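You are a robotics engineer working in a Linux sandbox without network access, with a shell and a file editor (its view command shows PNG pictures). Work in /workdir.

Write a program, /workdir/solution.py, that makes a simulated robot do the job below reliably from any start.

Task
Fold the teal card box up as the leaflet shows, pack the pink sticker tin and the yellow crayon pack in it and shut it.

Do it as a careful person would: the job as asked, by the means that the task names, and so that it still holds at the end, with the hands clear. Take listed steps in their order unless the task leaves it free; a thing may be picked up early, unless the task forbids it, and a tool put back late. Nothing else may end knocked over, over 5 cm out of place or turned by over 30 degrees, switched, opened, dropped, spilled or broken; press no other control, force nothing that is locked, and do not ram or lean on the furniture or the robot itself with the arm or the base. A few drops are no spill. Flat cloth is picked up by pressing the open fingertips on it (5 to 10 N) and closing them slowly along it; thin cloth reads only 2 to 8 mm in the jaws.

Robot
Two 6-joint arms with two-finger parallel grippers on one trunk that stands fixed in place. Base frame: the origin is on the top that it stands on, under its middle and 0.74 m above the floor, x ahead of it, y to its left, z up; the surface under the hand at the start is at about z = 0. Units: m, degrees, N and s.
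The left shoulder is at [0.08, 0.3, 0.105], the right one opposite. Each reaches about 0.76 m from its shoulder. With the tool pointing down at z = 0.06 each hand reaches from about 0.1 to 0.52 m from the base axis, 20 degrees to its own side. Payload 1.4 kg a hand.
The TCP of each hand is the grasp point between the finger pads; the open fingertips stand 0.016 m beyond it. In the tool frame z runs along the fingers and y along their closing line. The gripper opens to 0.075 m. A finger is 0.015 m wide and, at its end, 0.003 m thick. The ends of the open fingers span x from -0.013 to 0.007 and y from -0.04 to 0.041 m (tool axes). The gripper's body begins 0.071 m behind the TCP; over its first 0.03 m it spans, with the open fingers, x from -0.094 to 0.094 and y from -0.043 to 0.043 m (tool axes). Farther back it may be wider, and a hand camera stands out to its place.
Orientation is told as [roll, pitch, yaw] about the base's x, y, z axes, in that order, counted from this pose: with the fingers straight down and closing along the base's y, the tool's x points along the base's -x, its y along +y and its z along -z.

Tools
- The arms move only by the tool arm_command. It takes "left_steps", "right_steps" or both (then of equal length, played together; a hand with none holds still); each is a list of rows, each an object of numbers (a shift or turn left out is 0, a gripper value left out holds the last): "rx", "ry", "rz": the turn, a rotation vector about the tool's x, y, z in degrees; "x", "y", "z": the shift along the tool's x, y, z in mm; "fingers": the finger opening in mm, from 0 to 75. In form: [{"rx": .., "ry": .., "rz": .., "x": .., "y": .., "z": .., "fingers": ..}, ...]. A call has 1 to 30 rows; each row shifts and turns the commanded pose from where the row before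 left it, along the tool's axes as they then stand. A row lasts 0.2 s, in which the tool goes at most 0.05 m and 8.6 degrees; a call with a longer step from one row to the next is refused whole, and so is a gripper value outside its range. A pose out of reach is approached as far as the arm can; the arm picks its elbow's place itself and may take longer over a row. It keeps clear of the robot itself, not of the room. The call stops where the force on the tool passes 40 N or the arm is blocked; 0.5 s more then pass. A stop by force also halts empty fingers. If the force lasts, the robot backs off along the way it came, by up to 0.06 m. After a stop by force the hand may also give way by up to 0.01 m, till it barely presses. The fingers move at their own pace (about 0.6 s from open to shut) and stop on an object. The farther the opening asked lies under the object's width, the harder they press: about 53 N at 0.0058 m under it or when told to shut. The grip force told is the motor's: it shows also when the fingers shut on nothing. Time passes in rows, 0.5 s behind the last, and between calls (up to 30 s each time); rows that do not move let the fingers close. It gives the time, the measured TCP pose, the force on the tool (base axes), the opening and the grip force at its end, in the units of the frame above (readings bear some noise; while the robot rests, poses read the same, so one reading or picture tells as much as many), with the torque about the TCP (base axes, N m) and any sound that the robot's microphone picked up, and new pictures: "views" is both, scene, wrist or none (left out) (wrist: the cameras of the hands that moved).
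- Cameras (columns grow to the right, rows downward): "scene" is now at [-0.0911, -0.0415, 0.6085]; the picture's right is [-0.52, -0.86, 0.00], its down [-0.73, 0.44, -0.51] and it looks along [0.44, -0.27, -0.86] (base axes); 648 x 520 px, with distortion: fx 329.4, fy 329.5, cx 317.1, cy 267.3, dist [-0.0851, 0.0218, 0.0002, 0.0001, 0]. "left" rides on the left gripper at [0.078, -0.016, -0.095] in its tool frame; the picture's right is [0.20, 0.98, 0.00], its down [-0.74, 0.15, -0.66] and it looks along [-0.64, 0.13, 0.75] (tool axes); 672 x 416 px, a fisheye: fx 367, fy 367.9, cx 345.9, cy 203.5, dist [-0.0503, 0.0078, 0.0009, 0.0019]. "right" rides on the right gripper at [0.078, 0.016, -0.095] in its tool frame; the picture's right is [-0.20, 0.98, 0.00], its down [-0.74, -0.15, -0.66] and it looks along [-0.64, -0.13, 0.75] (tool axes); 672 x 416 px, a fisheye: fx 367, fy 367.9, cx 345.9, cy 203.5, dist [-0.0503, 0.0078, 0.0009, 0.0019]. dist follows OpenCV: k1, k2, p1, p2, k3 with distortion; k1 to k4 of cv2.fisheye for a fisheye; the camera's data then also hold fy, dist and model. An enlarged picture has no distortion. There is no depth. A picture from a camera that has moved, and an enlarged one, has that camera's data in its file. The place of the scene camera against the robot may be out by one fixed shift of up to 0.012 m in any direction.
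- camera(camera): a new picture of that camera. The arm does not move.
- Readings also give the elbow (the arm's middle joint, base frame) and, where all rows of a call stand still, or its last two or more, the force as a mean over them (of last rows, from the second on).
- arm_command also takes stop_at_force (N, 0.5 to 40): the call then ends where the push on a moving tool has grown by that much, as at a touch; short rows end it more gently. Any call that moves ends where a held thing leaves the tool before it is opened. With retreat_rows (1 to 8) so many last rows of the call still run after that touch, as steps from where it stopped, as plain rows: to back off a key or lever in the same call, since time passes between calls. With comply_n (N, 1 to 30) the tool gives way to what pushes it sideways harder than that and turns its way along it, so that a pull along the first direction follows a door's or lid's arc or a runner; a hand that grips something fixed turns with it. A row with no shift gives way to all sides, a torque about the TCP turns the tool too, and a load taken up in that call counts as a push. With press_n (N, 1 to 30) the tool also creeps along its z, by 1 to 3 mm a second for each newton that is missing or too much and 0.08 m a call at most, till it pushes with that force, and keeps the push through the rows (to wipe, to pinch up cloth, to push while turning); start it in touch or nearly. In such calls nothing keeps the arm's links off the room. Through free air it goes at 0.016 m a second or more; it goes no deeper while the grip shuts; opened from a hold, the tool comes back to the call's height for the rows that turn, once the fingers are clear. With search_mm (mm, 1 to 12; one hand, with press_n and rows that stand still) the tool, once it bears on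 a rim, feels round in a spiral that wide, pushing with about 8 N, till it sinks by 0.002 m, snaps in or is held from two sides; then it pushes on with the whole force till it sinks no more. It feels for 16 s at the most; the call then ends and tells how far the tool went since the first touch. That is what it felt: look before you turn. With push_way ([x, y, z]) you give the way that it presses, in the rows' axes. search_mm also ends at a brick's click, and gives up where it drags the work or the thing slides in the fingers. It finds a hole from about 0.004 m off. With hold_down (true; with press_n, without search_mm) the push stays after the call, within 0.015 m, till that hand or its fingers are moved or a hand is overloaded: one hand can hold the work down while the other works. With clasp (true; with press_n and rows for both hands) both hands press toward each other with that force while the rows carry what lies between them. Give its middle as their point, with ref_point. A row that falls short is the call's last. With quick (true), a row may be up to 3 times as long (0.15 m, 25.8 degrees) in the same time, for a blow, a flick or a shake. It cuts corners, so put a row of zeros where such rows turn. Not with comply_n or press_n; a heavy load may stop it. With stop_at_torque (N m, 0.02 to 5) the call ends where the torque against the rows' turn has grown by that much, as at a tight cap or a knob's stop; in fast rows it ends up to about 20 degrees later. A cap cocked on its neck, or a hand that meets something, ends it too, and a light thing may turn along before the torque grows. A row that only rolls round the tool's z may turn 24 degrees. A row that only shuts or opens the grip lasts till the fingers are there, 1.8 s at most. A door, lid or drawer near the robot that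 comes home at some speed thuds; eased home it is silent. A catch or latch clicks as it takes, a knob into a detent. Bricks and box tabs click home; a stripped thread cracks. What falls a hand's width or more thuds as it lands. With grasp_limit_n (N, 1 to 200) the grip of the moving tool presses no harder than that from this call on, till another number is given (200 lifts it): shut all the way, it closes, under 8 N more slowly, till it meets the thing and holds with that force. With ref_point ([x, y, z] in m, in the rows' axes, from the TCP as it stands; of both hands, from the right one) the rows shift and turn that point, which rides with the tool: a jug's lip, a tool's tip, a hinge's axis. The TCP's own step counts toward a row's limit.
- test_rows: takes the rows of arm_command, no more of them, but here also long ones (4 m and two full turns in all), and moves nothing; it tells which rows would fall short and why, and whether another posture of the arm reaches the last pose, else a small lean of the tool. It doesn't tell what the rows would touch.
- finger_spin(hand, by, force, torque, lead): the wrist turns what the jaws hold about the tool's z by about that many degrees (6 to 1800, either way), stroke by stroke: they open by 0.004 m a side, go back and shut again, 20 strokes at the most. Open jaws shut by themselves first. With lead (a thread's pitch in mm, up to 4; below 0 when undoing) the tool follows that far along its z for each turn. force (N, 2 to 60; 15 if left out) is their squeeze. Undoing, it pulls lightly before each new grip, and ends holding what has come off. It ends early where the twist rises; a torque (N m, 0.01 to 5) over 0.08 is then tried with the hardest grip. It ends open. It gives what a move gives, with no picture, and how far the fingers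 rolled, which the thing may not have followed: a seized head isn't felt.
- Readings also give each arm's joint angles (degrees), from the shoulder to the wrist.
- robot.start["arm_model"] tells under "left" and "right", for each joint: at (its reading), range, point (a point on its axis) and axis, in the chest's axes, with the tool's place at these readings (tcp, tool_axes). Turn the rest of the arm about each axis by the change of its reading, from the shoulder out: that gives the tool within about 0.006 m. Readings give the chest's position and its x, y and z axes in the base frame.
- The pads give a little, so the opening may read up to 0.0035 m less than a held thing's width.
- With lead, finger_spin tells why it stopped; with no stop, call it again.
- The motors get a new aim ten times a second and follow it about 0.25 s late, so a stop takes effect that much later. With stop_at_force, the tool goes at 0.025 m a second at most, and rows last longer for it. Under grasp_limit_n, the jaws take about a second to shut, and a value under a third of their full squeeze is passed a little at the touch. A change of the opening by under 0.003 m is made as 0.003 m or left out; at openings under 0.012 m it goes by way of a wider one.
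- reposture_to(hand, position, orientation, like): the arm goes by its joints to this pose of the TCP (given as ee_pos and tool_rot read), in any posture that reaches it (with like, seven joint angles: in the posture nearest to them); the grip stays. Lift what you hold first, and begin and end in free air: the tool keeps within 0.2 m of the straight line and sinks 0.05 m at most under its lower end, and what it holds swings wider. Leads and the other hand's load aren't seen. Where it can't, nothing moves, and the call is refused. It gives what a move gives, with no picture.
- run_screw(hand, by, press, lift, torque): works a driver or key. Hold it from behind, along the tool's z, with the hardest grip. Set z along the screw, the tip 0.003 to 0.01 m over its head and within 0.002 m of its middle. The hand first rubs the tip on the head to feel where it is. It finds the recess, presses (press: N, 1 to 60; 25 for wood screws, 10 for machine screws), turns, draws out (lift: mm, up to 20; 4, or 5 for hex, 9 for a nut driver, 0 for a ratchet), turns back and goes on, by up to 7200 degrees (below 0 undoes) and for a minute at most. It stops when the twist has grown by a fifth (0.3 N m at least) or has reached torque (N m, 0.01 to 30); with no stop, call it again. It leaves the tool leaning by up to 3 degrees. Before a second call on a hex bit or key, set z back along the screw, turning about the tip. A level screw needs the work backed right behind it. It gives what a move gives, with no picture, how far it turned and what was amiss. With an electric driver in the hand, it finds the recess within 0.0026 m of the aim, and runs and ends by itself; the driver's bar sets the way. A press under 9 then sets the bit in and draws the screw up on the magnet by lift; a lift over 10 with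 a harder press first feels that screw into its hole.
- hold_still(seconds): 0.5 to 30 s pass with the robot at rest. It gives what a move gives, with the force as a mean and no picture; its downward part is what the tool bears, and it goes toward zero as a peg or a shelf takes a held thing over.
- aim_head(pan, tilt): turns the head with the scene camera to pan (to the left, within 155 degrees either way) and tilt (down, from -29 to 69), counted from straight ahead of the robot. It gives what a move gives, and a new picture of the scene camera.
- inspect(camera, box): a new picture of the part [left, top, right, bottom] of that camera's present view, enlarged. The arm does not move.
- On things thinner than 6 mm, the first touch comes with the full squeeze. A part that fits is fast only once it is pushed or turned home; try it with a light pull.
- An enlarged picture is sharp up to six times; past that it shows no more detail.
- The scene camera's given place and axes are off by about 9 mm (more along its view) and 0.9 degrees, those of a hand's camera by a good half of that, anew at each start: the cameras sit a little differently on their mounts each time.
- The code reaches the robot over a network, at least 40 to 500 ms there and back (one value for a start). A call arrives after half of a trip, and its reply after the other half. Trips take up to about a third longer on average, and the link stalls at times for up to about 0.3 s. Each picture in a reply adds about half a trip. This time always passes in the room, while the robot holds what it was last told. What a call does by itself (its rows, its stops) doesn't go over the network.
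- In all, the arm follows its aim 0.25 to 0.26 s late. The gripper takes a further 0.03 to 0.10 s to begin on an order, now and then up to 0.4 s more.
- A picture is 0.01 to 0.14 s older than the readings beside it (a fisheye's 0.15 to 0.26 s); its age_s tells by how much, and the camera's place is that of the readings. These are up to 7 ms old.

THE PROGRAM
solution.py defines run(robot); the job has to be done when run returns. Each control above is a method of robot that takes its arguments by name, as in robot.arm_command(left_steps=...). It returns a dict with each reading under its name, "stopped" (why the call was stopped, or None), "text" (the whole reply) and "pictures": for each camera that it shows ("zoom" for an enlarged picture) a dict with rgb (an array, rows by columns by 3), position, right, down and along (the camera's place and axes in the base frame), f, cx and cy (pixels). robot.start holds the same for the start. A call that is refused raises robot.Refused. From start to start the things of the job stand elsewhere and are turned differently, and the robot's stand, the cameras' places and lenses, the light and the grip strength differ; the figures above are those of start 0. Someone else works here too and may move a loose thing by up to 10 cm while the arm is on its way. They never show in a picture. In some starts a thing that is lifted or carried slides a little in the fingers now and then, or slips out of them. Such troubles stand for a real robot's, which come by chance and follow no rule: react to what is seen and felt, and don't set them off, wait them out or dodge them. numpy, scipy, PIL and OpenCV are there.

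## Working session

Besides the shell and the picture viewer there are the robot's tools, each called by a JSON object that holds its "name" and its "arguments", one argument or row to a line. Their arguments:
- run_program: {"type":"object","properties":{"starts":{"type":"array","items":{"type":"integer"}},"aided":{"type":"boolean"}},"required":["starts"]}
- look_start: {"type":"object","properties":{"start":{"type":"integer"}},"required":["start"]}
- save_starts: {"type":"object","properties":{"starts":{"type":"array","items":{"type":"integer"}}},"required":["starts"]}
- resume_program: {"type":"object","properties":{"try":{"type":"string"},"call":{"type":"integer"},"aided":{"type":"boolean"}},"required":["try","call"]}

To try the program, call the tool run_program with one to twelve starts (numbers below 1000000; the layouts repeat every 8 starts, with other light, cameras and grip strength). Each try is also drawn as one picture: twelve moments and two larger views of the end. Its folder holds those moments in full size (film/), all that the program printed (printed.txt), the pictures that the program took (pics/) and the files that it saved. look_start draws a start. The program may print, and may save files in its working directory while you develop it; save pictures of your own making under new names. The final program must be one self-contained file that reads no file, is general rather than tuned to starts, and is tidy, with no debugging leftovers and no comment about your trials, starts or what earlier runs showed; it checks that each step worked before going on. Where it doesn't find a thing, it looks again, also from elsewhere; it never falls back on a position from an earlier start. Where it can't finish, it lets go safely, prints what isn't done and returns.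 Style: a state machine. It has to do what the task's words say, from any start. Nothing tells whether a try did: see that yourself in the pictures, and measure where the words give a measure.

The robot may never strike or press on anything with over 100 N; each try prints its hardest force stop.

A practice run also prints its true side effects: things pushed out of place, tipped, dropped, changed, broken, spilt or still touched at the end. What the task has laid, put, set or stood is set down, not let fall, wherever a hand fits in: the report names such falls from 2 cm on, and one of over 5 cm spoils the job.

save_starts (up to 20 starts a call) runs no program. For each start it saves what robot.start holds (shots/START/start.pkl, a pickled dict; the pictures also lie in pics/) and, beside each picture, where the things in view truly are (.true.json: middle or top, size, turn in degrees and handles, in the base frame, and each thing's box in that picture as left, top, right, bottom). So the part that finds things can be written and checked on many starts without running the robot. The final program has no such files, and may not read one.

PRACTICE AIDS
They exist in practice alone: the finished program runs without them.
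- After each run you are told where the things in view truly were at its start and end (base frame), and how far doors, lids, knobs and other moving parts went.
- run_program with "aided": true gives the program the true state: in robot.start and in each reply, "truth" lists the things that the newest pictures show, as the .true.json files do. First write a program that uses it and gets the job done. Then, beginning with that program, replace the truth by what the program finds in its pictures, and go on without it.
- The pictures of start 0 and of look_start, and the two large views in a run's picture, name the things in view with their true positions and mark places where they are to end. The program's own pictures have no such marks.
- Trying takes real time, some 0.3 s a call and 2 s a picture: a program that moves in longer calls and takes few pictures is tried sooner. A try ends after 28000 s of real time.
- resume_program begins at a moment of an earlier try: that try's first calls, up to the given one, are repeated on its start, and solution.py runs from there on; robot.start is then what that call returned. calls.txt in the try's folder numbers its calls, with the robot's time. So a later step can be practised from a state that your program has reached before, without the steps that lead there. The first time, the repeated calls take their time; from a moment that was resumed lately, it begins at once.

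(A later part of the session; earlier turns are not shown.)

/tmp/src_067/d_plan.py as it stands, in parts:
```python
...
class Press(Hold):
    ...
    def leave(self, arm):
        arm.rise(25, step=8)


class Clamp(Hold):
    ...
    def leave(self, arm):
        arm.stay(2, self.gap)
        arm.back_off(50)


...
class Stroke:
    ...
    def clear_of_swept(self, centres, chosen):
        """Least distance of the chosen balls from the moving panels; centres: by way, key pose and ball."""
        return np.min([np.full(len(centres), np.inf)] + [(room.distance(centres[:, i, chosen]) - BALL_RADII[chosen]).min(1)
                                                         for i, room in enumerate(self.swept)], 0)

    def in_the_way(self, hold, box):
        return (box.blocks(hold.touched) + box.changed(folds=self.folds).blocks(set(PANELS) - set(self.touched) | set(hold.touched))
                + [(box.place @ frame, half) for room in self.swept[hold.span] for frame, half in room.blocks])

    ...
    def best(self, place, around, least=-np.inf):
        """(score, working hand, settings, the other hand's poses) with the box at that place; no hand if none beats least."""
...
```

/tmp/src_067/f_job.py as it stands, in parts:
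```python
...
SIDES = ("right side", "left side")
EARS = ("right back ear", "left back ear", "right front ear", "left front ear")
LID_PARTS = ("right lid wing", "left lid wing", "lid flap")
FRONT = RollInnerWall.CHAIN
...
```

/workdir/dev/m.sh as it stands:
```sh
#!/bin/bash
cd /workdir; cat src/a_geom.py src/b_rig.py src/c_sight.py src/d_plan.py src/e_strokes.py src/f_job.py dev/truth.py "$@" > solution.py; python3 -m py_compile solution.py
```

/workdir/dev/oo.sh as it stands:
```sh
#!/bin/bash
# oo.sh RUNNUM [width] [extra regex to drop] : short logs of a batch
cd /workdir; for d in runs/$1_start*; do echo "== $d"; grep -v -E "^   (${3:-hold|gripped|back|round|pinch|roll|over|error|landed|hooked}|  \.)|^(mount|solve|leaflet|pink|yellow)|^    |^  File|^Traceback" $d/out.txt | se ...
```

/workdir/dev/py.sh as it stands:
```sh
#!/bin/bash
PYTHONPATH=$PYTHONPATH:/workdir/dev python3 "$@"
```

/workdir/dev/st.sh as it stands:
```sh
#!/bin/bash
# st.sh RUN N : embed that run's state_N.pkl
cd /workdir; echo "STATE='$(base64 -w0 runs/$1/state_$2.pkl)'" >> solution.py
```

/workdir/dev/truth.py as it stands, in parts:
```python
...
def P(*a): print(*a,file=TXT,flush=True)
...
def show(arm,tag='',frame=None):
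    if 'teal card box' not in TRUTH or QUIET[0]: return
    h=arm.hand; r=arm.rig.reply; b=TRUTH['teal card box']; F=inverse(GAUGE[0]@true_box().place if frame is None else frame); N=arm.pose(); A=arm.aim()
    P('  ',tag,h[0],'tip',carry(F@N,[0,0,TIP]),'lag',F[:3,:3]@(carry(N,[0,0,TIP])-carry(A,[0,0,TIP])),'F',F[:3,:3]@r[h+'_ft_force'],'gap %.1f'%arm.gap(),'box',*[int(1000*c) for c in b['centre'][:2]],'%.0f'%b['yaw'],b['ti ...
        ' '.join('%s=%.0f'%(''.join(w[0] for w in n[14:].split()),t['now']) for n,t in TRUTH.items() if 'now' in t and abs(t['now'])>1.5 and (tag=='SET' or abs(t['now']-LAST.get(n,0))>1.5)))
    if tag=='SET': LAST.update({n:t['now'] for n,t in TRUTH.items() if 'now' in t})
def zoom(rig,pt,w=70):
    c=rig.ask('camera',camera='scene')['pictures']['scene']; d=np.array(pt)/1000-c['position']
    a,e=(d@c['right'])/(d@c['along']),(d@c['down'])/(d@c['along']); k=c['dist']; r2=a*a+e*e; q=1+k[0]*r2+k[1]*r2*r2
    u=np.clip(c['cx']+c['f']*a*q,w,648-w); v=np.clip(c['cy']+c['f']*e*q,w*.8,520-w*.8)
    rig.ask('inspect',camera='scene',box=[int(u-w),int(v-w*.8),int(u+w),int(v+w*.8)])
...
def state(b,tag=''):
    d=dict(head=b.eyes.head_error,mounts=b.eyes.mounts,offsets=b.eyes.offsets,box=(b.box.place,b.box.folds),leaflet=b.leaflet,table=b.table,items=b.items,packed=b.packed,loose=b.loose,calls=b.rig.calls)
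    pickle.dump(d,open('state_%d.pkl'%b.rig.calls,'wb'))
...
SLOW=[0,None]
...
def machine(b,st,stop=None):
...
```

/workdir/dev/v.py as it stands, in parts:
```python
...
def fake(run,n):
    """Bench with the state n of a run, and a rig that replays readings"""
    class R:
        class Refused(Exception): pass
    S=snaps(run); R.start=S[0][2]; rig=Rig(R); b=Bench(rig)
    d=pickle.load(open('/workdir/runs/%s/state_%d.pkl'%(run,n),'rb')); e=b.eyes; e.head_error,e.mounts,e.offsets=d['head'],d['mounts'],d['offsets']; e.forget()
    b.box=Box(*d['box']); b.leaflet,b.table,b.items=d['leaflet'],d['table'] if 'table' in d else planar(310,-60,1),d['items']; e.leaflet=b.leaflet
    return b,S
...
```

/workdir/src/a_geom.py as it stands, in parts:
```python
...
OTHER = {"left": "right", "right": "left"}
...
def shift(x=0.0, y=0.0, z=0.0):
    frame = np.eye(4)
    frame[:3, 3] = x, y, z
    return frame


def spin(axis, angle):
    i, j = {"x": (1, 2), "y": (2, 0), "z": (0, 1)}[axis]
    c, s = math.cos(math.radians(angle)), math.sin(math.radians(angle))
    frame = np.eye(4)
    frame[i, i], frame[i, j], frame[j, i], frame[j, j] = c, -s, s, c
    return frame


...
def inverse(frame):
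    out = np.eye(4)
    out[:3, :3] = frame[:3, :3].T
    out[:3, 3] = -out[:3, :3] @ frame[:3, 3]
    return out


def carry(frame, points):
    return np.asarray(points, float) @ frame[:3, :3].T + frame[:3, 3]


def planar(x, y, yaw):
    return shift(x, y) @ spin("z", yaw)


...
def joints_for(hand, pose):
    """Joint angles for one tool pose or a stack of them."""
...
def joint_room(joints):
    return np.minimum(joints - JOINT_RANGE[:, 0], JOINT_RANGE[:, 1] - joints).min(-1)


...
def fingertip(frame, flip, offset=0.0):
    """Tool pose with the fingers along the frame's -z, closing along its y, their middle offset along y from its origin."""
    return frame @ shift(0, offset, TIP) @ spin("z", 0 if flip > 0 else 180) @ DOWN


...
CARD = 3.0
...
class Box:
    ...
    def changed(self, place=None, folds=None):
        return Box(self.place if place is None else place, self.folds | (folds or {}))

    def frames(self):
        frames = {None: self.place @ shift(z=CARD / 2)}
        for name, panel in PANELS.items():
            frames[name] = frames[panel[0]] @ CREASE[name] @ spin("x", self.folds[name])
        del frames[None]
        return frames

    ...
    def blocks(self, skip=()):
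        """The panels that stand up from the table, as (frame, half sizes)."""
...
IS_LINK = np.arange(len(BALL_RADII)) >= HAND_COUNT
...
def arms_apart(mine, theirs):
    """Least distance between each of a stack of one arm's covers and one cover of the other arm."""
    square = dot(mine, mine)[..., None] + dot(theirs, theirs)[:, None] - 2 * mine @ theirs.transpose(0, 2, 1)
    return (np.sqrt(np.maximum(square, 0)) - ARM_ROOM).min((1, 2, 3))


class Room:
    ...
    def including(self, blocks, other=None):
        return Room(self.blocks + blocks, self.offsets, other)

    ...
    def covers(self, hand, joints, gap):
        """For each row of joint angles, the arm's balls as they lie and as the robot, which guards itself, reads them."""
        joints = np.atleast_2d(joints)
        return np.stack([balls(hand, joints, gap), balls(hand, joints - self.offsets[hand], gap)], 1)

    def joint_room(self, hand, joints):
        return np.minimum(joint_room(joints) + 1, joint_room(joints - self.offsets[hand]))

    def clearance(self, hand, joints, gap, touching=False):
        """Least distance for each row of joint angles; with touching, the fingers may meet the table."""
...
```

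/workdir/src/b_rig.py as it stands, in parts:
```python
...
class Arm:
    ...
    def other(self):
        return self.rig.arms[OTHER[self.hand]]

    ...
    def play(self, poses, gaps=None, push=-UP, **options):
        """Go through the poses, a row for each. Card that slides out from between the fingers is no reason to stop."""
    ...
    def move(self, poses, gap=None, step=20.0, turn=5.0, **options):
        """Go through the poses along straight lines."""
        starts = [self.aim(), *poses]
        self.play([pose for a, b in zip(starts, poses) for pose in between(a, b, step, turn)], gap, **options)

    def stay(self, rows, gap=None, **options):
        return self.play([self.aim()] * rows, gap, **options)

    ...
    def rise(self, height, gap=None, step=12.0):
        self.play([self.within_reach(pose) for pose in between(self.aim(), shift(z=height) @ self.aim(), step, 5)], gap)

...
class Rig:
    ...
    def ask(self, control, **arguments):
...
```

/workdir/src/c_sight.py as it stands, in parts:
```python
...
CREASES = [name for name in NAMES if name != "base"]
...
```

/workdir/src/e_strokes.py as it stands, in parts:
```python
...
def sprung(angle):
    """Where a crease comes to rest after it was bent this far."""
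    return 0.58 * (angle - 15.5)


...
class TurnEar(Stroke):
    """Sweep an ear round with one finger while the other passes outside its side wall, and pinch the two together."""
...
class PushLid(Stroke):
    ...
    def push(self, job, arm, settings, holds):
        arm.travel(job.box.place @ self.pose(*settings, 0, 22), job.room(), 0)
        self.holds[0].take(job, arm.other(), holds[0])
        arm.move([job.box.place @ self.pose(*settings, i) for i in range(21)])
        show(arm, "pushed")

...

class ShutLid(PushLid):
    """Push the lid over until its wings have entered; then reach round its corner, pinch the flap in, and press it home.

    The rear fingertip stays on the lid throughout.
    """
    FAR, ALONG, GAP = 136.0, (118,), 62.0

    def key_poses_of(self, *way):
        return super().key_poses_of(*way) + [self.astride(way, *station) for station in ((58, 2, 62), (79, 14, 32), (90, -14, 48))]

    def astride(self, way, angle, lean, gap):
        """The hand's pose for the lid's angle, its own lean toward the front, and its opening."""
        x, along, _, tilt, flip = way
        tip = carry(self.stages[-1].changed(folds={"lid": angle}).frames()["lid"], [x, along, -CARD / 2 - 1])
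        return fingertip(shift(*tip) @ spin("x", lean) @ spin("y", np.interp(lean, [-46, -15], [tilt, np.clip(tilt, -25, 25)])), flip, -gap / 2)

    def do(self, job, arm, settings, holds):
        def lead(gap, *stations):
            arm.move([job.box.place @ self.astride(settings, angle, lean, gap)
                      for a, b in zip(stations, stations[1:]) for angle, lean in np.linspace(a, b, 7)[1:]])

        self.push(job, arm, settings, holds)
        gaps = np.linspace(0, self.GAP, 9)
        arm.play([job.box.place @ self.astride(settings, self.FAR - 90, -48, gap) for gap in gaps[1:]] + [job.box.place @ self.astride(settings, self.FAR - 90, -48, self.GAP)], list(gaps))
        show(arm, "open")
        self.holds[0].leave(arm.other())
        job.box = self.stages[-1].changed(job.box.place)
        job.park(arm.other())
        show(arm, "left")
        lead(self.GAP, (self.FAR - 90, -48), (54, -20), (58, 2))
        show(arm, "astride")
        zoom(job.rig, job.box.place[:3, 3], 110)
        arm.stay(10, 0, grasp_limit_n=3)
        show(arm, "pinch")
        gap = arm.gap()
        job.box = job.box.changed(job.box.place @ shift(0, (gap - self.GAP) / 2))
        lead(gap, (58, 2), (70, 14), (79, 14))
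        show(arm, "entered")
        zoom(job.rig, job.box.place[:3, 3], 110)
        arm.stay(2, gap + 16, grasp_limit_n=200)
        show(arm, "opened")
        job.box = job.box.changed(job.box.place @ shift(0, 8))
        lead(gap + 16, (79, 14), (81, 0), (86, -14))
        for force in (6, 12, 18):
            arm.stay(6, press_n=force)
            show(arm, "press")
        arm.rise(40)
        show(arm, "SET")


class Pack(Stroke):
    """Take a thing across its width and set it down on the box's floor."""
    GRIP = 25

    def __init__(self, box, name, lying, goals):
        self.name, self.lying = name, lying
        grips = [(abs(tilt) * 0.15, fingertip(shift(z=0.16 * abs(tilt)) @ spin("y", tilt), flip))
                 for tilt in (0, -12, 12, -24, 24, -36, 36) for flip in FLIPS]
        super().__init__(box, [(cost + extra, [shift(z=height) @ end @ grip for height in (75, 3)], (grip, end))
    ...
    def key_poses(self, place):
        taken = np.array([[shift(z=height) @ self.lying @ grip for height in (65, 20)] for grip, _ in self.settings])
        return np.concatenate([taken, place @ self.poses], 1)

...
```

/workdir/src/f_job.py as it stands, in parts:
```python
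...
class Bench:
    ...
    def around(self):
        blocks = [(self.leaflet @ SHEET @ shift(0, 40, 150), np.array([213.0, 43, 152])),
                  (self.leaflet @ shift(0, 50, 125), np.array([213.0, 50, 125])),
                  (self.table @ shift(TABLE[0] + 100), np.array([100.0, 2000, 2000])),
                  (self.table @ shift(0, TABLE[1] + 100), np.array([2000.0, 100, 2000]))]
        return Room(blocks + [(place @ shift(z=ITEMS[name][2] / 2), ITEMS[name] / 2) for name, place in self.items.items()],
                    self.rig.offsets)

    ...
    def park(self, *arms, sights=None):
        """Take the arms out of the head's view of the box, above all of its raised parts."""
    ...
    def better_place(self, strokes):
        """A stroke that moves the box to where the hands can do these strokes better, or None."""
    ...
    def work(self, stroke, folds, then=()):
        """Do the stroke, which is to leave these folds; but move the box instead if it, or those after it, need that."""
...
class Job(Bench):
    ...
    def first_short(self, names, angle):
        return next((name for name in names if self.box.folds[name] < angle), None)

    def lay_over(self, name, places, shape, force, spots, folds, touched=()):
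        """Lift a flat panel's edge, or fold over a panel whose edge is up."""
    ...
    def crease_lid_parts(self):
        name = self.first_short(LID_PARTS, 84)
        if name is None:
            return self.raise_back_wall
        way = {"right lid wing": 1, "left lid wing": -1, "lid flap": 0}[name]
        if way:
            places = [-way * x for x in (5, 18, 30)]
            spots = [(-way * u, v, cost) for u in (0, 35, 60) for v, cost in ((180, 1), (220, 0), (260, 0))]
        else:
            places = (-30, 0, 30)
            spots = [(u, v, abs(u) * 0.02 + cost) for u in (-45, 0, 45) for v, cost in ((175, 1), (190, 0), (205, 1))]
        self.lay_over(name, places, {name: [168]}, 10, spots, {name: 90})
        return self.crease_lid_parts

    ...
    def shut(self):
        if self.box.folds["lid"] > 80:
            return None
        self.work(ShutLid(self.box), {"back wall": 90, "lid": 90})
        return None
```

```bash
cd /workdir; cat runs/069_start6/out.txt | grep -v "^    [a-z~^]" | sed -E 's/array|np.float64//g; s/ +/ /g' | cut -c1-190
```

```text
 locate pink sticker tin (([ 180.1, -435.5, 117.9]), (18.5)) [0.169, -0.439, 0.009] 30.0
 locate pink sticker tin (([ 166.2, -442. , 32.3]), (1.2)) [0.169, -0.439, 0.009] 30.0
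-- Pack pink sticker tin 7.1 right call 721
 item (([ 170.8, -442.7, 31.1]), (1.6992522813731914)) [ 166.2 -442. 32.3] [0.169, -0.439, 0.009] 30.0
 down r tip [-0.3 0.1 18.9] lag [-0.3 0.1 0. ] F [-0.8 1.9 7.7] gap 74.8 box 261 16 -20 0 
HITCH pack the fingers are not beside the pink sticker tin
 look 509 0.96 at [261. 16. -20.] err [-8.2 4. 0.9] wt+3 rlw+3 | | STATE 731
 locate pink sticker tin (([ 211.9, -488. , 112.8]), (12.7)) [0.194, -0.486, 0.009] 30.0
 locate pink sticker tin (([ 194.2, -490.5, 33.1]), (0.9)) [0.194, -0.486, 0.009] 30.0
-- Pack pink sticker tin 7.1 right call 735
 item (([ 190.3, -489.8, 31.5]), (0.9301537444208337)) [ 194.2 -490.5 33.1] [0.194, -0.486, 0.009] 30.0
 down r tip [0.9 1. 7. ] lag [ 0.9 1. -0. ] F [0.2 0.2 0.3] gap 74.8 box 261 16 -20 0 rs=89
 gripped r tip [ 0.8 -0.2 9.7] lag [ 0.8 -0.2 -1.3] F [ 1.2 1. -0.1] gap 53.4 box 261 16 -20 0 rs=89
stopped in row 5 (right hand): the held thing left the tool; the commanded pose is now the measured one
HITCH pack the pink sticker tin is not in the hand
 look 510 0.96 at [261. 16. -20.] err [-8.2 4. 0.9] wt+3 rlw+3 | rs=89 | STATE 748
 locate pink sticker tin (([ 202.5, -467.5, 125.6]), (14.8)) [0.196, -0.489, 0.009] 30.0
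 locate pink sticker tin (([ 194.6, -491. , 32.4]), (1.4)) [0.196, -0.489, 0.009] 30.0
-- Pack pink sticker tin 7.1 right call 752
 item (([ 192.4, -493.5, 30.9]), (0.9584337678244406)) [ 194.6 -491. 32.4] [0.196, -0.489, 0.009] 30.0
 down r tip [0.7 1.3 7.2] lag [0.7 1.3 0. ] F [-0. -0.8 0.8] gap 74.5 box 261 16 -20 0 
 gripped r tip [ 0.1 1.7 10.7] lag [ 0.1 1.7 -0.5] F [-0.1 1. -0.4] gap 53.4 box 261 16 -20 0 
 register right 117 0.79 [-1.9 -0.1 -1.1]
 set r tip [-37.1 2.9 12.6] lag [-0.1 -0.1 0. ] F [ 0.9 -0.2 3.9] gap 53.4 box 261 16 -20 0 
 look 510 0.96 at [261. 16. -20.] err [-8.2 4. 0.9] wt+3 rlw+3 | | STATE 769
 locate pink sticker tin (([222.5, 33.6, 70.4]), (1.4)) [0.229, 0.03, 0.012] -111.0
 locate yellow crayon pack (([ 330.6, -398.7, 32.3]), (1.6)) [0.328, -0.404, 0.008] 32.0
-- Pack yellow crayon pack 9.5 right call 771
 item (([ 325.6, -404.7, 32.3]), (0.5837918984912306)) [ 330.6 -398.7 32.3] [0.328, -0.404, 0.008] 32.0
 down r tip [ 1. -0.7 4.5] lag [ 1. -0.7 -0. ] F [ 0.2 -0.4 0.8] gap 75.1 box 261 16 -20 0 
 gripped r tip [ 0.9 -0.1 7.6] lag [ 0.9 -0.1 -0.9] F [ 0.5 0.3 -0.1] gap 49.6 box 261 16 -20 0 
 set r tip [35.9 3.2 11.9] lag [-1.1 0.2 -0. ] F [0.2 2. 3.2] gap 49.3 box 261 16 -20 0 
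 look 510 0.96 at [261. 16. -20.] err [-8.2 4. 0.9] wt+3 rlw+3 | | STATE 788
 locate yellow crayon pack (([293.6, 14.1, 72.3]), (0.9)) [0.298, 0.008, 0.011] 70.0
STATE 789
-- ShutLid 8.8 left (45, 118, 75, -25, 1) [ 0. -79.] call 789
 hold r tip [ -0.9 -80.3 61.9] lag [1.8 6. 0.2] F [-0.6 -4.1 10.4] gap 0.0 box 266 22 -20 0 
 .0 l tip [ 42.6 174.8 143.3] lag [ 0.2 -0.8 -0.6] F [2. 3.1 0.8] gap 0.0 box 266 22 -20 0 bw=48
 .4 l tip [ 42.9 134.9 164.1] lag [ 0.5 -0. -0.3] F [1. 1.7 0.5] gap 0.0 box 266 22 -20 0 l=20 bw=61
 .8 l tip [ 43.2 90.8 172.5] lag [ 0.9 0.3 -0.9] F [1.8 2.2 0.3] gap 0.0 box 266 22 -20 0 l=23 bw=73
 .12 l tip [ 43.5 46.1 169.3] lag [ 1.1 0.5 -1.1] F [ 1.6 1.2 -0.9] gap 0.0 box 266 22 -20 0 l=26 bw=86
 .16 l tip [ 43.1 7.3 155.8] lag [0.7 1.8 0.1] F [-0.7 1.4 -0.1] gap 0.0 box 266 22 -20 0 l=39 bw=90
 .20 l tip [ 43.1 -6.3 144. ] lag [ 0.7 1.2 -0.9] F [ 0.4 1.4 -0.9] gap 0.0 box 266 22 -20 0 l=48 bw=90
 pushed l tip [ 43.1 -6.3 144. ] lag [ 0.7 1.2 -0.9] F [ 0.4 1.4 -0.9] gap 0.0 box 266 22 -20 0 l=48 bw=90
 .0 l tip [ 43.9 -18.2 153.4] lag [ 1.6 1.1 -1.6] F [-2.7 1.6 -1. ] gap 23.5 box 266 22 -20 0 llw=87 l=49 bw=90
 .4 l tip [ 44.5 -29.6 165.2] lag [ 1.8 0.9 -1.3] F [-0. 1.4 0.2] gap 54.4 box 266 23 -20 0 llw=87 l=49 bw=90
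 .8 l tip [ 44.5 -30.3 165.9] lag [ 1.8 0.3 -0.6] F [0.3 1.8 0.8] gap 62.2 box 266 23 -20 0 llw=87 l=49 bw=90
 open l tip [ 44.5 -30.3 165.9] lag [ 1.8 0.3 -0.6] F [0.3 1.8 0.8] gap 62.2 box 266 23 -20 0 llw=87 l=49 bw=90
 left l tip [ 44.1 -29.6 166.1] lag [ 1.7 0.1 -0.5] F [0.1 0.6 0.5] gap 62.2 box 266 22 -20 0 llw=87 l=49 bw=90
 .0 l tip [ 44.2 -42.8 152. ] lag [ 2.2 -0.4 1.4] F [-1.6 0.6 -1. ] gap 62.2 box 266 21 -20 0 llw=87 l=53 bw=90
 .4 l tip [ 44. -51.9 136.8] lag [ 2. -1.2 1.1] F [-1.7 1.9 -0.4] gap 62.2 box 266 21 -20 0 llw=87 l=57 bw=90
 .8 l tip [ 43.7 -55.7 124.8] lag [ 1.7 -1.2 1.5] F [ 0.1 -0.1 1. ] gap 62.2 box 266 21 -20 0 llw=88 l=60 bw=90
 astride l tip [ 43.7 -55.7 124.8] lag [ 1.7 -1.2 1.5] F [ 0.1 -0.1 1. ] gap 62.2 box 266 21 -20 0 llw=88 l=60 bw=90
 .0 l tip [ 44.6 -46.4 123.4] lag [ 1.2 -0.1 0.1] F [ 1.7 -0.8 1.8] gap 20.7 box 265 15 -23 0 lf=115 llw=88 l=63 bw=90
 .4 l tip [ 44.6 -46.4 123.4] lag [ 1.2 -0.1 0.1] F [1.8 0.1 1.3] gap 20.7 box 265 15 -23 0 lf=115 llw=88 l=63 bw=90
 .8 l tip [ 44.6 -46.4 123.4] lag [ 1.2 -0.1 0.1] F [ 0.2 -1.1 1.8] gap 20.7 box 265 15 -23 0 lf=115 llw=88 l=63 bw=90
 pinch l tip [ 44.6 -46.4 123.4] lag [ 1.2 -0.1 0.1] F [ 0.2 -1.1 1.8] gap 20.7 box 265 15 -23 0 lf=115 llw=88 l=63 bw=90
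 .0 l tip [ 44.2 -52.9 109.7] lag [0.4 1.4 1.5] F [ 1.2 -1.8 4. ] gap 18.4 box 265 15 -23 0 lf=122 llw=88 l=69 bw=90
 .4 l tip [ 44.2 -57.8 94.9] lag [0.1 1.6 0.8] F [0.3 0.6 0.1] gap 18.7 box 265 15 -23 0 lf=116 llw=88 l=76 bw=90
 .8 l tip [ 43.4 -63. 83.7] lag [0.3 0.4 1.6] F [ 0.6 -1.7 0.3] gap 15.0 box 265 15 -22 0 lf=108 llw=88 l=82 bw=90
 entered l tip [ 43.4 -63. 83.7] lag [0.3 0.4 1.6] F [ 0.6 -1.7 0.3] gap 15.0 box 265 15 -22 0 lf=108 llw=88 l=82 bw=90
 opened l tip [ 43.6 -64.1 82.8] lag [ 0.4 -0.7 0.6] F [0.5 0.3 1.6] gap 37.1 box 265 15 -22 0 lf=95 llw=88 l=82 bw=88
 .0 l tip [ 44.4 -64.4 81.6] lag [ 1.3 -0.2 1.1] F [ 2.2 -3.3 0.7] gap 37.1 box 265 15 -22 0 llw=88 l=84 bw=89
 .4 l tip [ 44.3 -65.6 79. ] lag [ 1.1 -0.6 0.2] F [ 0.5 -2.2 1.5] gap 37.1 box 265 15 -22 0 llw=88 l=85 bw=90
 .8 l tip [ 44.1 -66.4 75.2] lag [ 0.9 -1.1 0.3] F [ 1.7 -2.4 2.1] gap 37.1 box 265 15 -22 0 llw=88 l=88 rlw=88 bw=90
 press l tip [ 43.8 -65.9 63.6] lag [ 0.7 -0.6 0. ] F [-0.6 0.8 5.4] gap 37.1 box 265 15 -22 0 llw=88 l=92 rlw=88 bw=90
 press l tip [ 43.7 -65.7 62.4] lag [ 0.6 -0.4 -0. ] F [-2.9 2. 11.1] gap 37.1 box 265 15 -22 0 llw=88 l=92 rlw=88 bw=90
 press l tip [ 43.6 -65.8 61.6] lag [ 0.5 -0.6 -0.1] F [-4.2 2.3 18.6] gap 37.1 box 265 15 -22 0 llw=88 l=92 rlw=88 bw=90
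 SET l tip [ 43.2 -66.4 91.2] lag [ 0.1 -1.2 -10.5] F [-1.4 0.6 -1. ] gap 37.1 box 265 15 -22 0 lf=93 llw=88 l=84 rlw=88 bw=87 lbe=90 rbe=90 wt=87 fw=90 iw=92 ls=90 lfe=90 rs=90
 look 213 0.76 at [266. 16. -22.] err [-8.1 4.1 1.1] rbe+4 wt+3 bw+45 l+30 | bw=51 l=54 | STATE 833
```

```bash
cd /workdir; dev/oo.sh 062 170 zzz | tail -42
```

```text
 error 6.6
 hooked l tip [27 30.2 14.9] lag [-3 8.5 -5.2] F [-1.1 3.2 -0.2] gap 36.0 box 267 1 -20 0 
 over l tip [29.5 -53.3 25.9] lag [-0.5 -0.7 -0.4] F [-0.3 0.9 0.7] gap 36.0 box 265 4 -21 0 
 press l tip [29.4 -53.5 9.2] lag [-0.6 -0.9 0.1] F [4.8 3.1 14 ] gap 36.0 box 265 4 -21 0 
 look 372 0.97 [265 4 -21] | S 532
-- FoldOver left lid wing 15.2 left (18, -30, 12, 1) [([-0., 180., 3])]
 hold r tip [-3 178.2 1.6] lag [-3 -1.7 -0.1] F [2.7 -2.1 17.8] gap 0.0 box 265 4 -21 0 
 error 6.8
 hooked l tip [15.4 32.8 15.5] lag [-2.6 11 -4.8] F [0.6 6.3 -0.3] gap 36.4 box 265 4 -21 0 llw=5
 over l tip [16.5 -52.3 27.3] lag [-1.5 0.4 0.8] F [1.2 0.1 1.1] gap 36.0 box 265 4 -21 0 llw=12
 press l tip [16.6 -52.7 9.9] lag [-1.4 0 0 ] F [4.4 3.1 10.2] gap 36.0 box 265 4 -21 0 llw=12
 look 371 0.96 [265 4 -21] | S 551
-- FoldOver left lid wing 15.2 left (18, -30, 12, 1) [([-0., 180., 3])]
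 hold r tip [-3.2 177.6 1.7] lag [-3.2 -2.2 -0.1] F [2.7 -1.9 18.7] gap 0.0 box 265 4 -21 0 
 error 7.3
 hooked l tip [15.6 30.6 15.8] lag [-2.4 9.2 -4.9] F [0.2 4 0.8] gap 36.0 box 265 4 -21 0 
 over l tip [17.5 -52.9 26.8] lag [-0.5 -0.2 -0.2] F [0.3 1.2 1.3] gap 36.0 box 265 5 -21 0 llw=17
 press l tip [17.2 -52.2 9.5] lag [-0.9 0.5 0.1] F [4.2 3.2 15.3] gap 36.0 box 265 5 -21 0 llw=17
 look 372 0.97 [265 5 -21] | llw=17 S 570
-- FoldOver left lid wing 15.2 left (18, -30, 12, 1) [([-0., 180., 3])]
 hold r tip [-4.3 178 2 ] lag [-4.3 -1.9 -0.1] F [2.8 -0.3 18.5] gap 0.0 box 265 5 -21 0 
 error 5.5
 hooked l tip [15.7 26.6 16.4] lag [-2.3 6.5 -2.5] F [-1 2.4 -1.2] gap 36.0 box 264 5 -21 0 
 over l tip [13.1 -47.2 27.4] lag [-4.9 5.4 2.2] F [1.2 1.9 3.3] gap 36.0 box 264 7 -22 0 llw=148
 press l tip [13.4 -51.5 14.2] lag [-4.6 1.2 0.3] F [2.3 1.3 11.4] gap 36.0 box 264 7 -22 0 llw=172
 look 422 0.95 [263 7 -22] | llw=91 S 589
-- LiftEdge lid flap 18.8 left (-30, 0, 1) []
 pinch l tip [-30.9 23.8 -1.1] lag [-0.8 -1.5 -0.1] F [3.2 1.1 21.4] gap 58.1 box 264 10 -22 0 
 roll l tip [-30.2 19.5 14.4] lag [-0.2 -0.8 -6.9] F [-2.4 0.3 -1.2] gap 32.3 box 264 11 -22 0 lf=8
 look 421 0.95 [262 5 -21] | lf=8 S 601
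-- LiftEdge lid flap 18.8 left (-30, 0, 1) []
 pinch l tip [-30 21.6 -1.6] lag [0 -3.6 0 ] F [2 0.9 20.2] gap 56.8 box 262 7 -21 0 
 roll l tip [-30.9 21.5 17.3] lag [-0.9 1.4 -2.9] F [-1.3 -1.1 7.2] gap 44.5 box 261 6 -21 0 lf=40
 look 421 0.96 [260 4 -21] | lf=15 S 614
-- FoldOver lid flap 14.3 left (0, -30, 0, 1) [([-45., 175., 3])]
 hold r tip [-45.6 174 1.7] lag [-0.6 -1.1 0 ] F [-0.3 -4.8 17.9] gap 0.0 box 260 4 -21 0 
 register left 87 0.84 [4.3 -2.2 1.6]
 error 1.8
 hooked l tip [-0.8 26 11.9] lag [-0.8 4.8 -3.3] F [2.2 4.5 0.1] gap 35.7 box 260 4 -21 0 
 over l tip [0.5 -50 20.5] lag [0.5 2.9 -1 ] F [0.2 0.3 3.9] gap 35.7 box 260 4 -21 0 lf=156
 press l tip [0.5 -52.4 11.3] lag [0.5 0.4 -0.1] F [1.3 2.1 9.9] gap 35.4 box 260 4 -21 0 lf=172
 look 421 0.96 [260 5 -21] | lf=93 S 633
```

```bash
cd /workdir; python3 - <<'EOF'
p='src/e_strokes.py'; s=open(p).read()
a=s.index('class ShutLid(PushLid):'); b=s.index('class Pack(Stroke):')
s=s[:a]+'''class ShutLid(PushLid):
    """Push the lid over until its wings have entered; then reach round its corner, pinch the flap in, and press it home.

    The rear fingertip stays on the lid throughout. A station: the lid's angle, the hand's lean toward the front, its opening.
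    """
    FAR, ALONG = 136.0, (113,)
    OPEN = ((46, -48, 0), (46, -48, 60))
    PINCH = ((46, -48, 60), (48, -30, 60), (50, -12, 60), (54, -3, 54), (58, 6, 48), (61, 13, 42))
    ENTER = ((61, 13), (69, 20), (76, 22))
    SETTLE = ((76, 22), (78, 5), (84, -14))

    def key_poses_of(self, *way):
        return super().key_poses_of(*way) + [self.astride(way, *station) for station in (self.PINCH[2], (*self.ENTER[-1], 36), (90, -14, 50))]

    def astride(self, way, angle, lean, gap):
        x, along, _, tilt, flip = way
        tip = carry(self.stages[-1].changed(folds={"lid": angle}).frames()["lid"], [x, along, -CARD / 2 - 1])
        return fingertip(shift(*tip) @ spin("x", lean) @ spin("y", np.interp(lean, [-46, -15], [tilt, np.clip(tilt, -30, 30)])), flip, -gap / 2)

    def do(self, job, arm, settings, holds):
        def lead(stations, steps, **options):
            """The fingers are quicker than the arm, so they are told a row later."""
            stations = np.vstack([stations[0], *(np.linspace(a, b, steps + 1)[1:] for a, b in zip(stations, stations[1:])), stations[-1]])
            arm.play([job.box.place @ self.astride(settings, *station) for station in stations[1:]], list(stations[:-1, 2]), **options)

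        self.push(job, arm, settings, holds)
        lead(self.OPEN, 8)
        show(arm, "open")
        self.holds[0].leave(arm.other())
        job.box = self.stages[-1].changed(job.box.place)
        job.park(arm.other())
        show(arm, "left")
        lead(self.PINCH, 4, grasp_limit_n=18)
        show(arm, "astride")
        arm.stay(4, 0)
        show(arm, "pinch")
        zoom(job.rig, job.box.place[:3, 3], 110)
        gap = arm.gap()
        job.box = job.box.changed(job.box.place @ shift(0, (gap - self.PINCH[-1][2]) / 2))
        arm.move([job.box.place @ self.astride(settings, *station, gap) for station in self.ENTER], step=5, turn=2.5)
        show(arm, "entered")
        job.box = job.box.changed(job.box.place @ shift(0, 8))
        arm.stay(2, gap + 16, grasp_limit_n=200)
        show(arm, "opened")
        lead([(*station, gap + 16) for station in self.SETTLE], 4)
        for force in (6, 14):
            arm.stay(7, press_n=force)
            show(arm, "press")
        arm.rise(40)
        show(arm, "SET")


'''+s[b:]
open(p,'w').write(s)
p='src/f_job.py'; s=open(p).read()
s=s.replace('''        name = self.first_short(LID_PARTS, 84)
''','''        name = self.first_short(LID_PARTS[:2], 84) or self.first_short(LID_PARTS[2:], 55)
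''').replace('''        self.lay_over(name, places, {name: [168]}, 10, spots, {name: 90})
''','''        far, force = (168, 10) if way else (132, 0)
        self.lay_over(name, places, {name: [far]}, force, spots, {name: sprung(far)})
''')
open(p,'w').write(s)
EOF
cat > /tmp/x.py <<'EOF'
def main(b):
    b.loose=[n for n in CREASES if n not in FRONT+SIDES+EARS[2:]]
    machine(b,b.crease_lid_parts,'raise_back_wall')
    for n in EARS[:2]:
        b.work(TurnEar(b.box,n,4,[(u,v,0) for u in (-50,0,50) for v in (-30,170)]),{n:89})
    machine(b,b.raise_back_wall,'shut')
    state(b); P('STATE',b.rig.calls)
    while b.better_place([ShutLid(b.box)]) and b.moves<3: b.shut()
    SLOW[0]=4
    b.shut()
    b.rig.ask('hold_still',seconds=20); show(b.working,'SET')
EOF
dev/m.sh /tmp/x.py; cat > /tmp/t.py <<'EOF'
from v import *
b,S=fake('069_start6',789)
b.box=b.box.changed(folds={'lid flap':65})
st=ShutLid(b.box); print(st.best(b.box.place,b.around)[:3])
for yaw in range(-60,61,20):
    print(yaw,[ '%d%s'%(r[0],(r[1] or '-')[0]) for x in (200,260,320) for y in (-120,-40,40,120) for r in [st.best(planar(x,y,yaw),b.around,-30)]])
EOF
dev/py.sh /tmp/t.py
```

```text
(np.float64(2.97867602843562), 'left', (0, 113, 75, -25, 1))
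-60 ['-30-', '-22l', '-30-', '-30-', '-30-', '-30-', '-30-', '-30-', '-30-', '-30-', '-30-', '-30-']
-40 ['-20l', '0l', '0l', '-6l', '0l', '-16l', '1l', '-6l', '-28l', '-17l', '-16l', '-30-']
-20 ['-30-', '1l', '-18l', '-24l', '-30-', '2l', '1l', '-20l', '-30-', '2l', '1l', '-2l']
0 ['-30-', '-30-', '-30-', '-30-', '-30-', '-30-', '2l', '-6l', '-30-', '-30-', '2l', '-3l']
20 ['-30-', '-30-', '-30-', '-30-', '-30-', '-30-', '-30-', '-30-', '-30-', '-30-', '-30-', '0l']
40 ['-30-', '-30-', '-30-', '-30-', '-30-', '-30-', '-30-', '-30-', '-30-', '-30-', '-30-', '-30-']
60 ['-30-', '-30-', '-30-', '-30-', '-30-', '-30-', '-30-', '-30-', '-30-', '-30-', '-30-', '-30-']
```

```bash
cd /workdir; cat >> dev/v.py <<'EOF'
def why(b,st,place=None):
    place=b.box.place if place is None else place
    sc,h,se,holds=st.best(place,b.around,-200)
    i=next(i for i,s in enumerate(st.settings) if s is se); box=st.box.changed(place)
    room=b.around.including(box.blocks(st.touched)); J=joints_for(h,st.key_poses(place)[i])
    print('score %.1f'%sc,h,se if np.ndim(se[0])<1 else '','cost %.1f'%st.costs[i],'clear',room.clearance(h,J,st.gap,True),'jroom',room.joint_room(h,J))
    W=room.covers(h,J,st.gap).astype(np.float32)
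    print('  swept links',st.clear_of_swept(carry(inverse(place),W[None,:,0]),IS_LINK))
    for hold,p in zip(st.holds,holds):
        r2=b.around.including(st.in_the_way(hold,box)); j=joints_for(OTHER[h],p); k=np.abs(place@hold.poses-p).max((1,2)).argmin()
        print('  hold cost %.1f'%hold.costs[k],'clear',r2.clearance(OTHER[h],j,hold.gap,True),'apart',arms_apart(W[hold.span],r2.covers(OTHER[h],j,hold.gap)[0]))
    return J
EOF
cat > /tmp/t.py <<'EOF'
from v import *
b,S=fake('069_start6',789)
b.box=b.box.changed(folds={'lid flap':65})
st=ShutLid(b.box); print(why(b,st)); why(b,st,planar(320,40,0)); why(b,st,planar(260,-40,0)); why(b,st,planar(260,40,20));why(b,st,planar(260,40,-60))
EOF
dev/py.sh /tmp/t.py
```

```text
score 3.0 left (0, 113, 75, -25, 1) cost 2.2 clear [11.8 41.2 63.  63.  63.  63.  31.8 16.5] jroom [ 3.  12.6 23.2 39.8 47.4 35.5 14.1 53.3]
  swept links [107.3]
  hold cost 4.5 clear [7.9] apart [242.  187.8 130.1  75.9  43. ]
[[ 17.7  22.  110.2  86.  -72.6  46. ]
 [  9.5   5.4 118.5  65.6 -74.5  17.1]
 [ -3.7 -11.9 126.5  39.6 -63.9 -16.6]
 [-20.  -17.9 128.4  29.6 -47.4 -32.2]
 [-34.2 -16.5 127.6  26.4 -31.3 -38.3]
 [-58.7   0.5  99.2  53.5   7.2 -40.6]
 [-72.1  27.8  78.5  74.9  32.8 -48.5]
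 [-61.    3.9 112.7  35.7   6.9 -43.4]]
score 3.0 left (0, 113, 75, -25, 1) cost 2.2 clear [28.5 51.2 63.  63.  63.  63.  12.8 16.5] jroom [10.9 14.5 31.3 42.7 47.3 33.4  3.2 50.9]
  swept links [117.]
  hold cost 4.5 clear [7.9] apart [242.3 189.5 131.9  77.1  45. ]Traceback (most recent call last):
  File "/tmp/t.py", line 4, in <module>
    st=ShutLid(b.box); print(why(b,st)); why(b,st,planar(320,40,0)); why(b,st,planar(260,-40,0)); why(b,st,planar(260,40,20));why(b,st,planar(260,40,-60))
                                                                     ~~~^^^^^^^^^^^^^^^^^^^^^^^^
  File "/workdir/dev/v.py", line 47, in why
    i=next(i for i,s in enumerate(st.settings) if s is se); box=st.box.changed(place)
StopIteration
```

```bash
cd /workdir; sed -i 's/FAR, ALONG = 136.0, (113,)/FAR, ALONG = 132.0, (113,)/; s/OPEN = ((46, -48, 0), (46, -48, 60))/OPEN = ((42, -49, 0), (42, -49, 60))/; s/PINCH = ((46, -48, 60), (48, -30, 60)/PINCH = ((42, -49, 60), (46, -30, 60)/' src/e_strokes.py; dev/m.sh /tmp/x.py; cat > /tmp/t.py <<'EOF'
from v import *
b,S=fake('069_start6',789)
b.box=b.box.changed(folds={'lid flap':65})
st=ShutLid(b.box); why(b,st)
EOF
dev/py.sh /tmp/t.py; dev/st.sh 062_start6 614
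```

```text
score 6.3 left (0, 113, 75, -25, 1) cost 2.2 clear [11.8 39.9 63.  63.  63.  63.  31.8 16.5] jroom [ 3.  12.3 21.9 37.2 47.2 35.5 14.1 53.3]
  swept links [107.3]
  hold cost 4.5 clear [12.6] apart [242.  190.6 135.7  83.2  47.8]
```

{"name": "resume_program", "arguments": {
  "try": "062_start6",
  "call": 614,
  "aided": true
}}

```text
start 6: the program ran to its end; ended at 1779 s after 190 calls; force stops 0; side effects: none; picture: runs/070_start6/film.png
truly, at the start (base frame, m): teal card box middle [0.214, -0.122, 0.002], turned 1.0 degrees; pink sticker tin middle [0.169, -0.439, 0.009], turned 30.0 degrees; teal card box inside top [0.214, -0.12, 0.003], turned 1.0 degrees; yellow crayon pack middle [0.328, -0.404, 0.008], turned 32.0 degrees; teal card box right lid wing middle [0.321, 0.099, 0.002], turned to 0.0 degrees (shut 90.0, open 0.0); teal card box lid flap middle [0.211, 0.196, 0.002], turned to 0.0 degrees (shut 90.0, open 0.0); teal card box lid middle [0.212, 0.095, 0.002], turned to 0.0 degrees (shut 90.0, open 0.0); teal card box right back ear middle [0.334, -0.013, 0.002], turned to 0.0 degrees (shut 90.0, open 0.0); card box leaflet middle [0.515, -0.027, 0.133], turned -98.0 degrees; teal card box left lid wing middle [0.102, 0.097, 0.002], turned to 0.0 degrees (shut 90.0, open 0.0); teal card box back wall middle [0.213, -0.011, 0.002], turned to -0.0 degrees (shut 90.0, open 0.0); teal card box inner wall middle [0.216, -0.297, 0.002], turned to -0.0 degrees (shut 90.0, open 0.0); teal card box wall top middle [0.216, -0.265, 0.002], turned to -0.0 degrees (shut 90.0, open 0.0); teal card box left front ear middle [0.095, -0.231, 0.002], turned to -0.0 degrees (shut 90.0, open 0.0); teal card box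 right side middle [0.335, -0.12, 0.002], turned to -0.0 degrees (shut 90.0, open 0.0); teal card box front wall middle [0.215, -0.232, 0.002], turned to -0.0 degrees (shut 90.0, open 0.0)
truly, at the end (base frame, m): teal card box middle [0.334, 0.102, 0.002], turned -16.0 degrees; pink sticker tin middle [0.367, 0.084, 0.012], turned 74.0 degrees; teal card box inside top [0.334, 0.104, 0.003], turned -16.0 degrees; yellow crayon pack middle [0.297, 0.109, 0.011], turned 74.0 degrees; teal card box left lid wing middle [0.271, 0.2, 0.119], turned to 88.1 degrees (shut 90.0, open 0.0); teal card box lid middle [0.361, 0.197, 0.121], turned to 53.1 degrees (shut 90.0, open 0.0); teal card box lid flap middle [0.351, 0.163, 0.213], turned to 26.8 degrees (shut 90.0, open 0.0); teal card box left back ear middle [0.295, 0.195, 0.031], turned to 88.5 degrees (shut 90.0, open 0.0); teal card box back wall middle [0.361, 0.198, 0.024], turned to 51.2 degrees (shut 90.0, open 0.0); teal card box right lid wing middle [0.439, 0.151, 0.119], turned to 88.1 degrees (shut 90.0, open 0.0); teal card box right back ear middle [0.416, 0.161, 0.031], turned to 88.5 degrees (shut 90.0, open 0.0); teal card box left side middle [0.245, 0.127, 0.031], turned to 89.2 degrees (shut 90.0, open 0.0); teal card box right side middle [0.422, 0.077, 0.031], turned to 89.2 degrees (shut 90.0, open 0.0); teal card box left front ear middle [0.252, 0.044, 0.031], turned to 89.6 degrees (shut 90.0, open 0.0); teal card box wall top middle [0.312, 0.026, 0.06], turned to 86.4 degrees (shut 90.0, open 0.0); teal card box inner wall middle [0.313, 0.03, 0.031], turned to 92.9 degrees (shut 90.0, open 0.0)
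truly, parts that move: teal card box right lid wing turns from 90 (shut) to 0 (open) degrees: 0 at the start, 0 to 172 on the way, 88.1 at the end; teal card box lid flap turns from 90 (shut) to 0 (open) degrees: 0 at the start, -0.6 to 116.9 on the way, 26.8 at the end; teal card box lid turns from 90 (shut) to 0 (open) degrees: 0 at the start, -5.6 to 88.3 on the way, 53.1 at the end; teal card box right back ear turns from 90 (shut) to 0 (open) degrees: 0 at the start, 0 to 172 on the way, 88.5 at the end; teal card box left lid wing turns from 90 (shut) to 0 (open) degrees: 0 at the start, 0 to 172 on the way, 88.1 at the end; teal card box back wall turns from 90 (shut) to 0 (open) degrees: -0 at the start, -0.1 to 90.5 on the way, 51.2 at the end; teal card box inner wall turns from 90 (shut) to 0 (open) degrees: -0 at the start, -0 to 92.9 on the way, 92.9 at the end; teal card box wall top turns from 90 (shut) to 0 (open) degrees: -0 at the start, -0 to 89.4 on the way, 86.4 at the end
```

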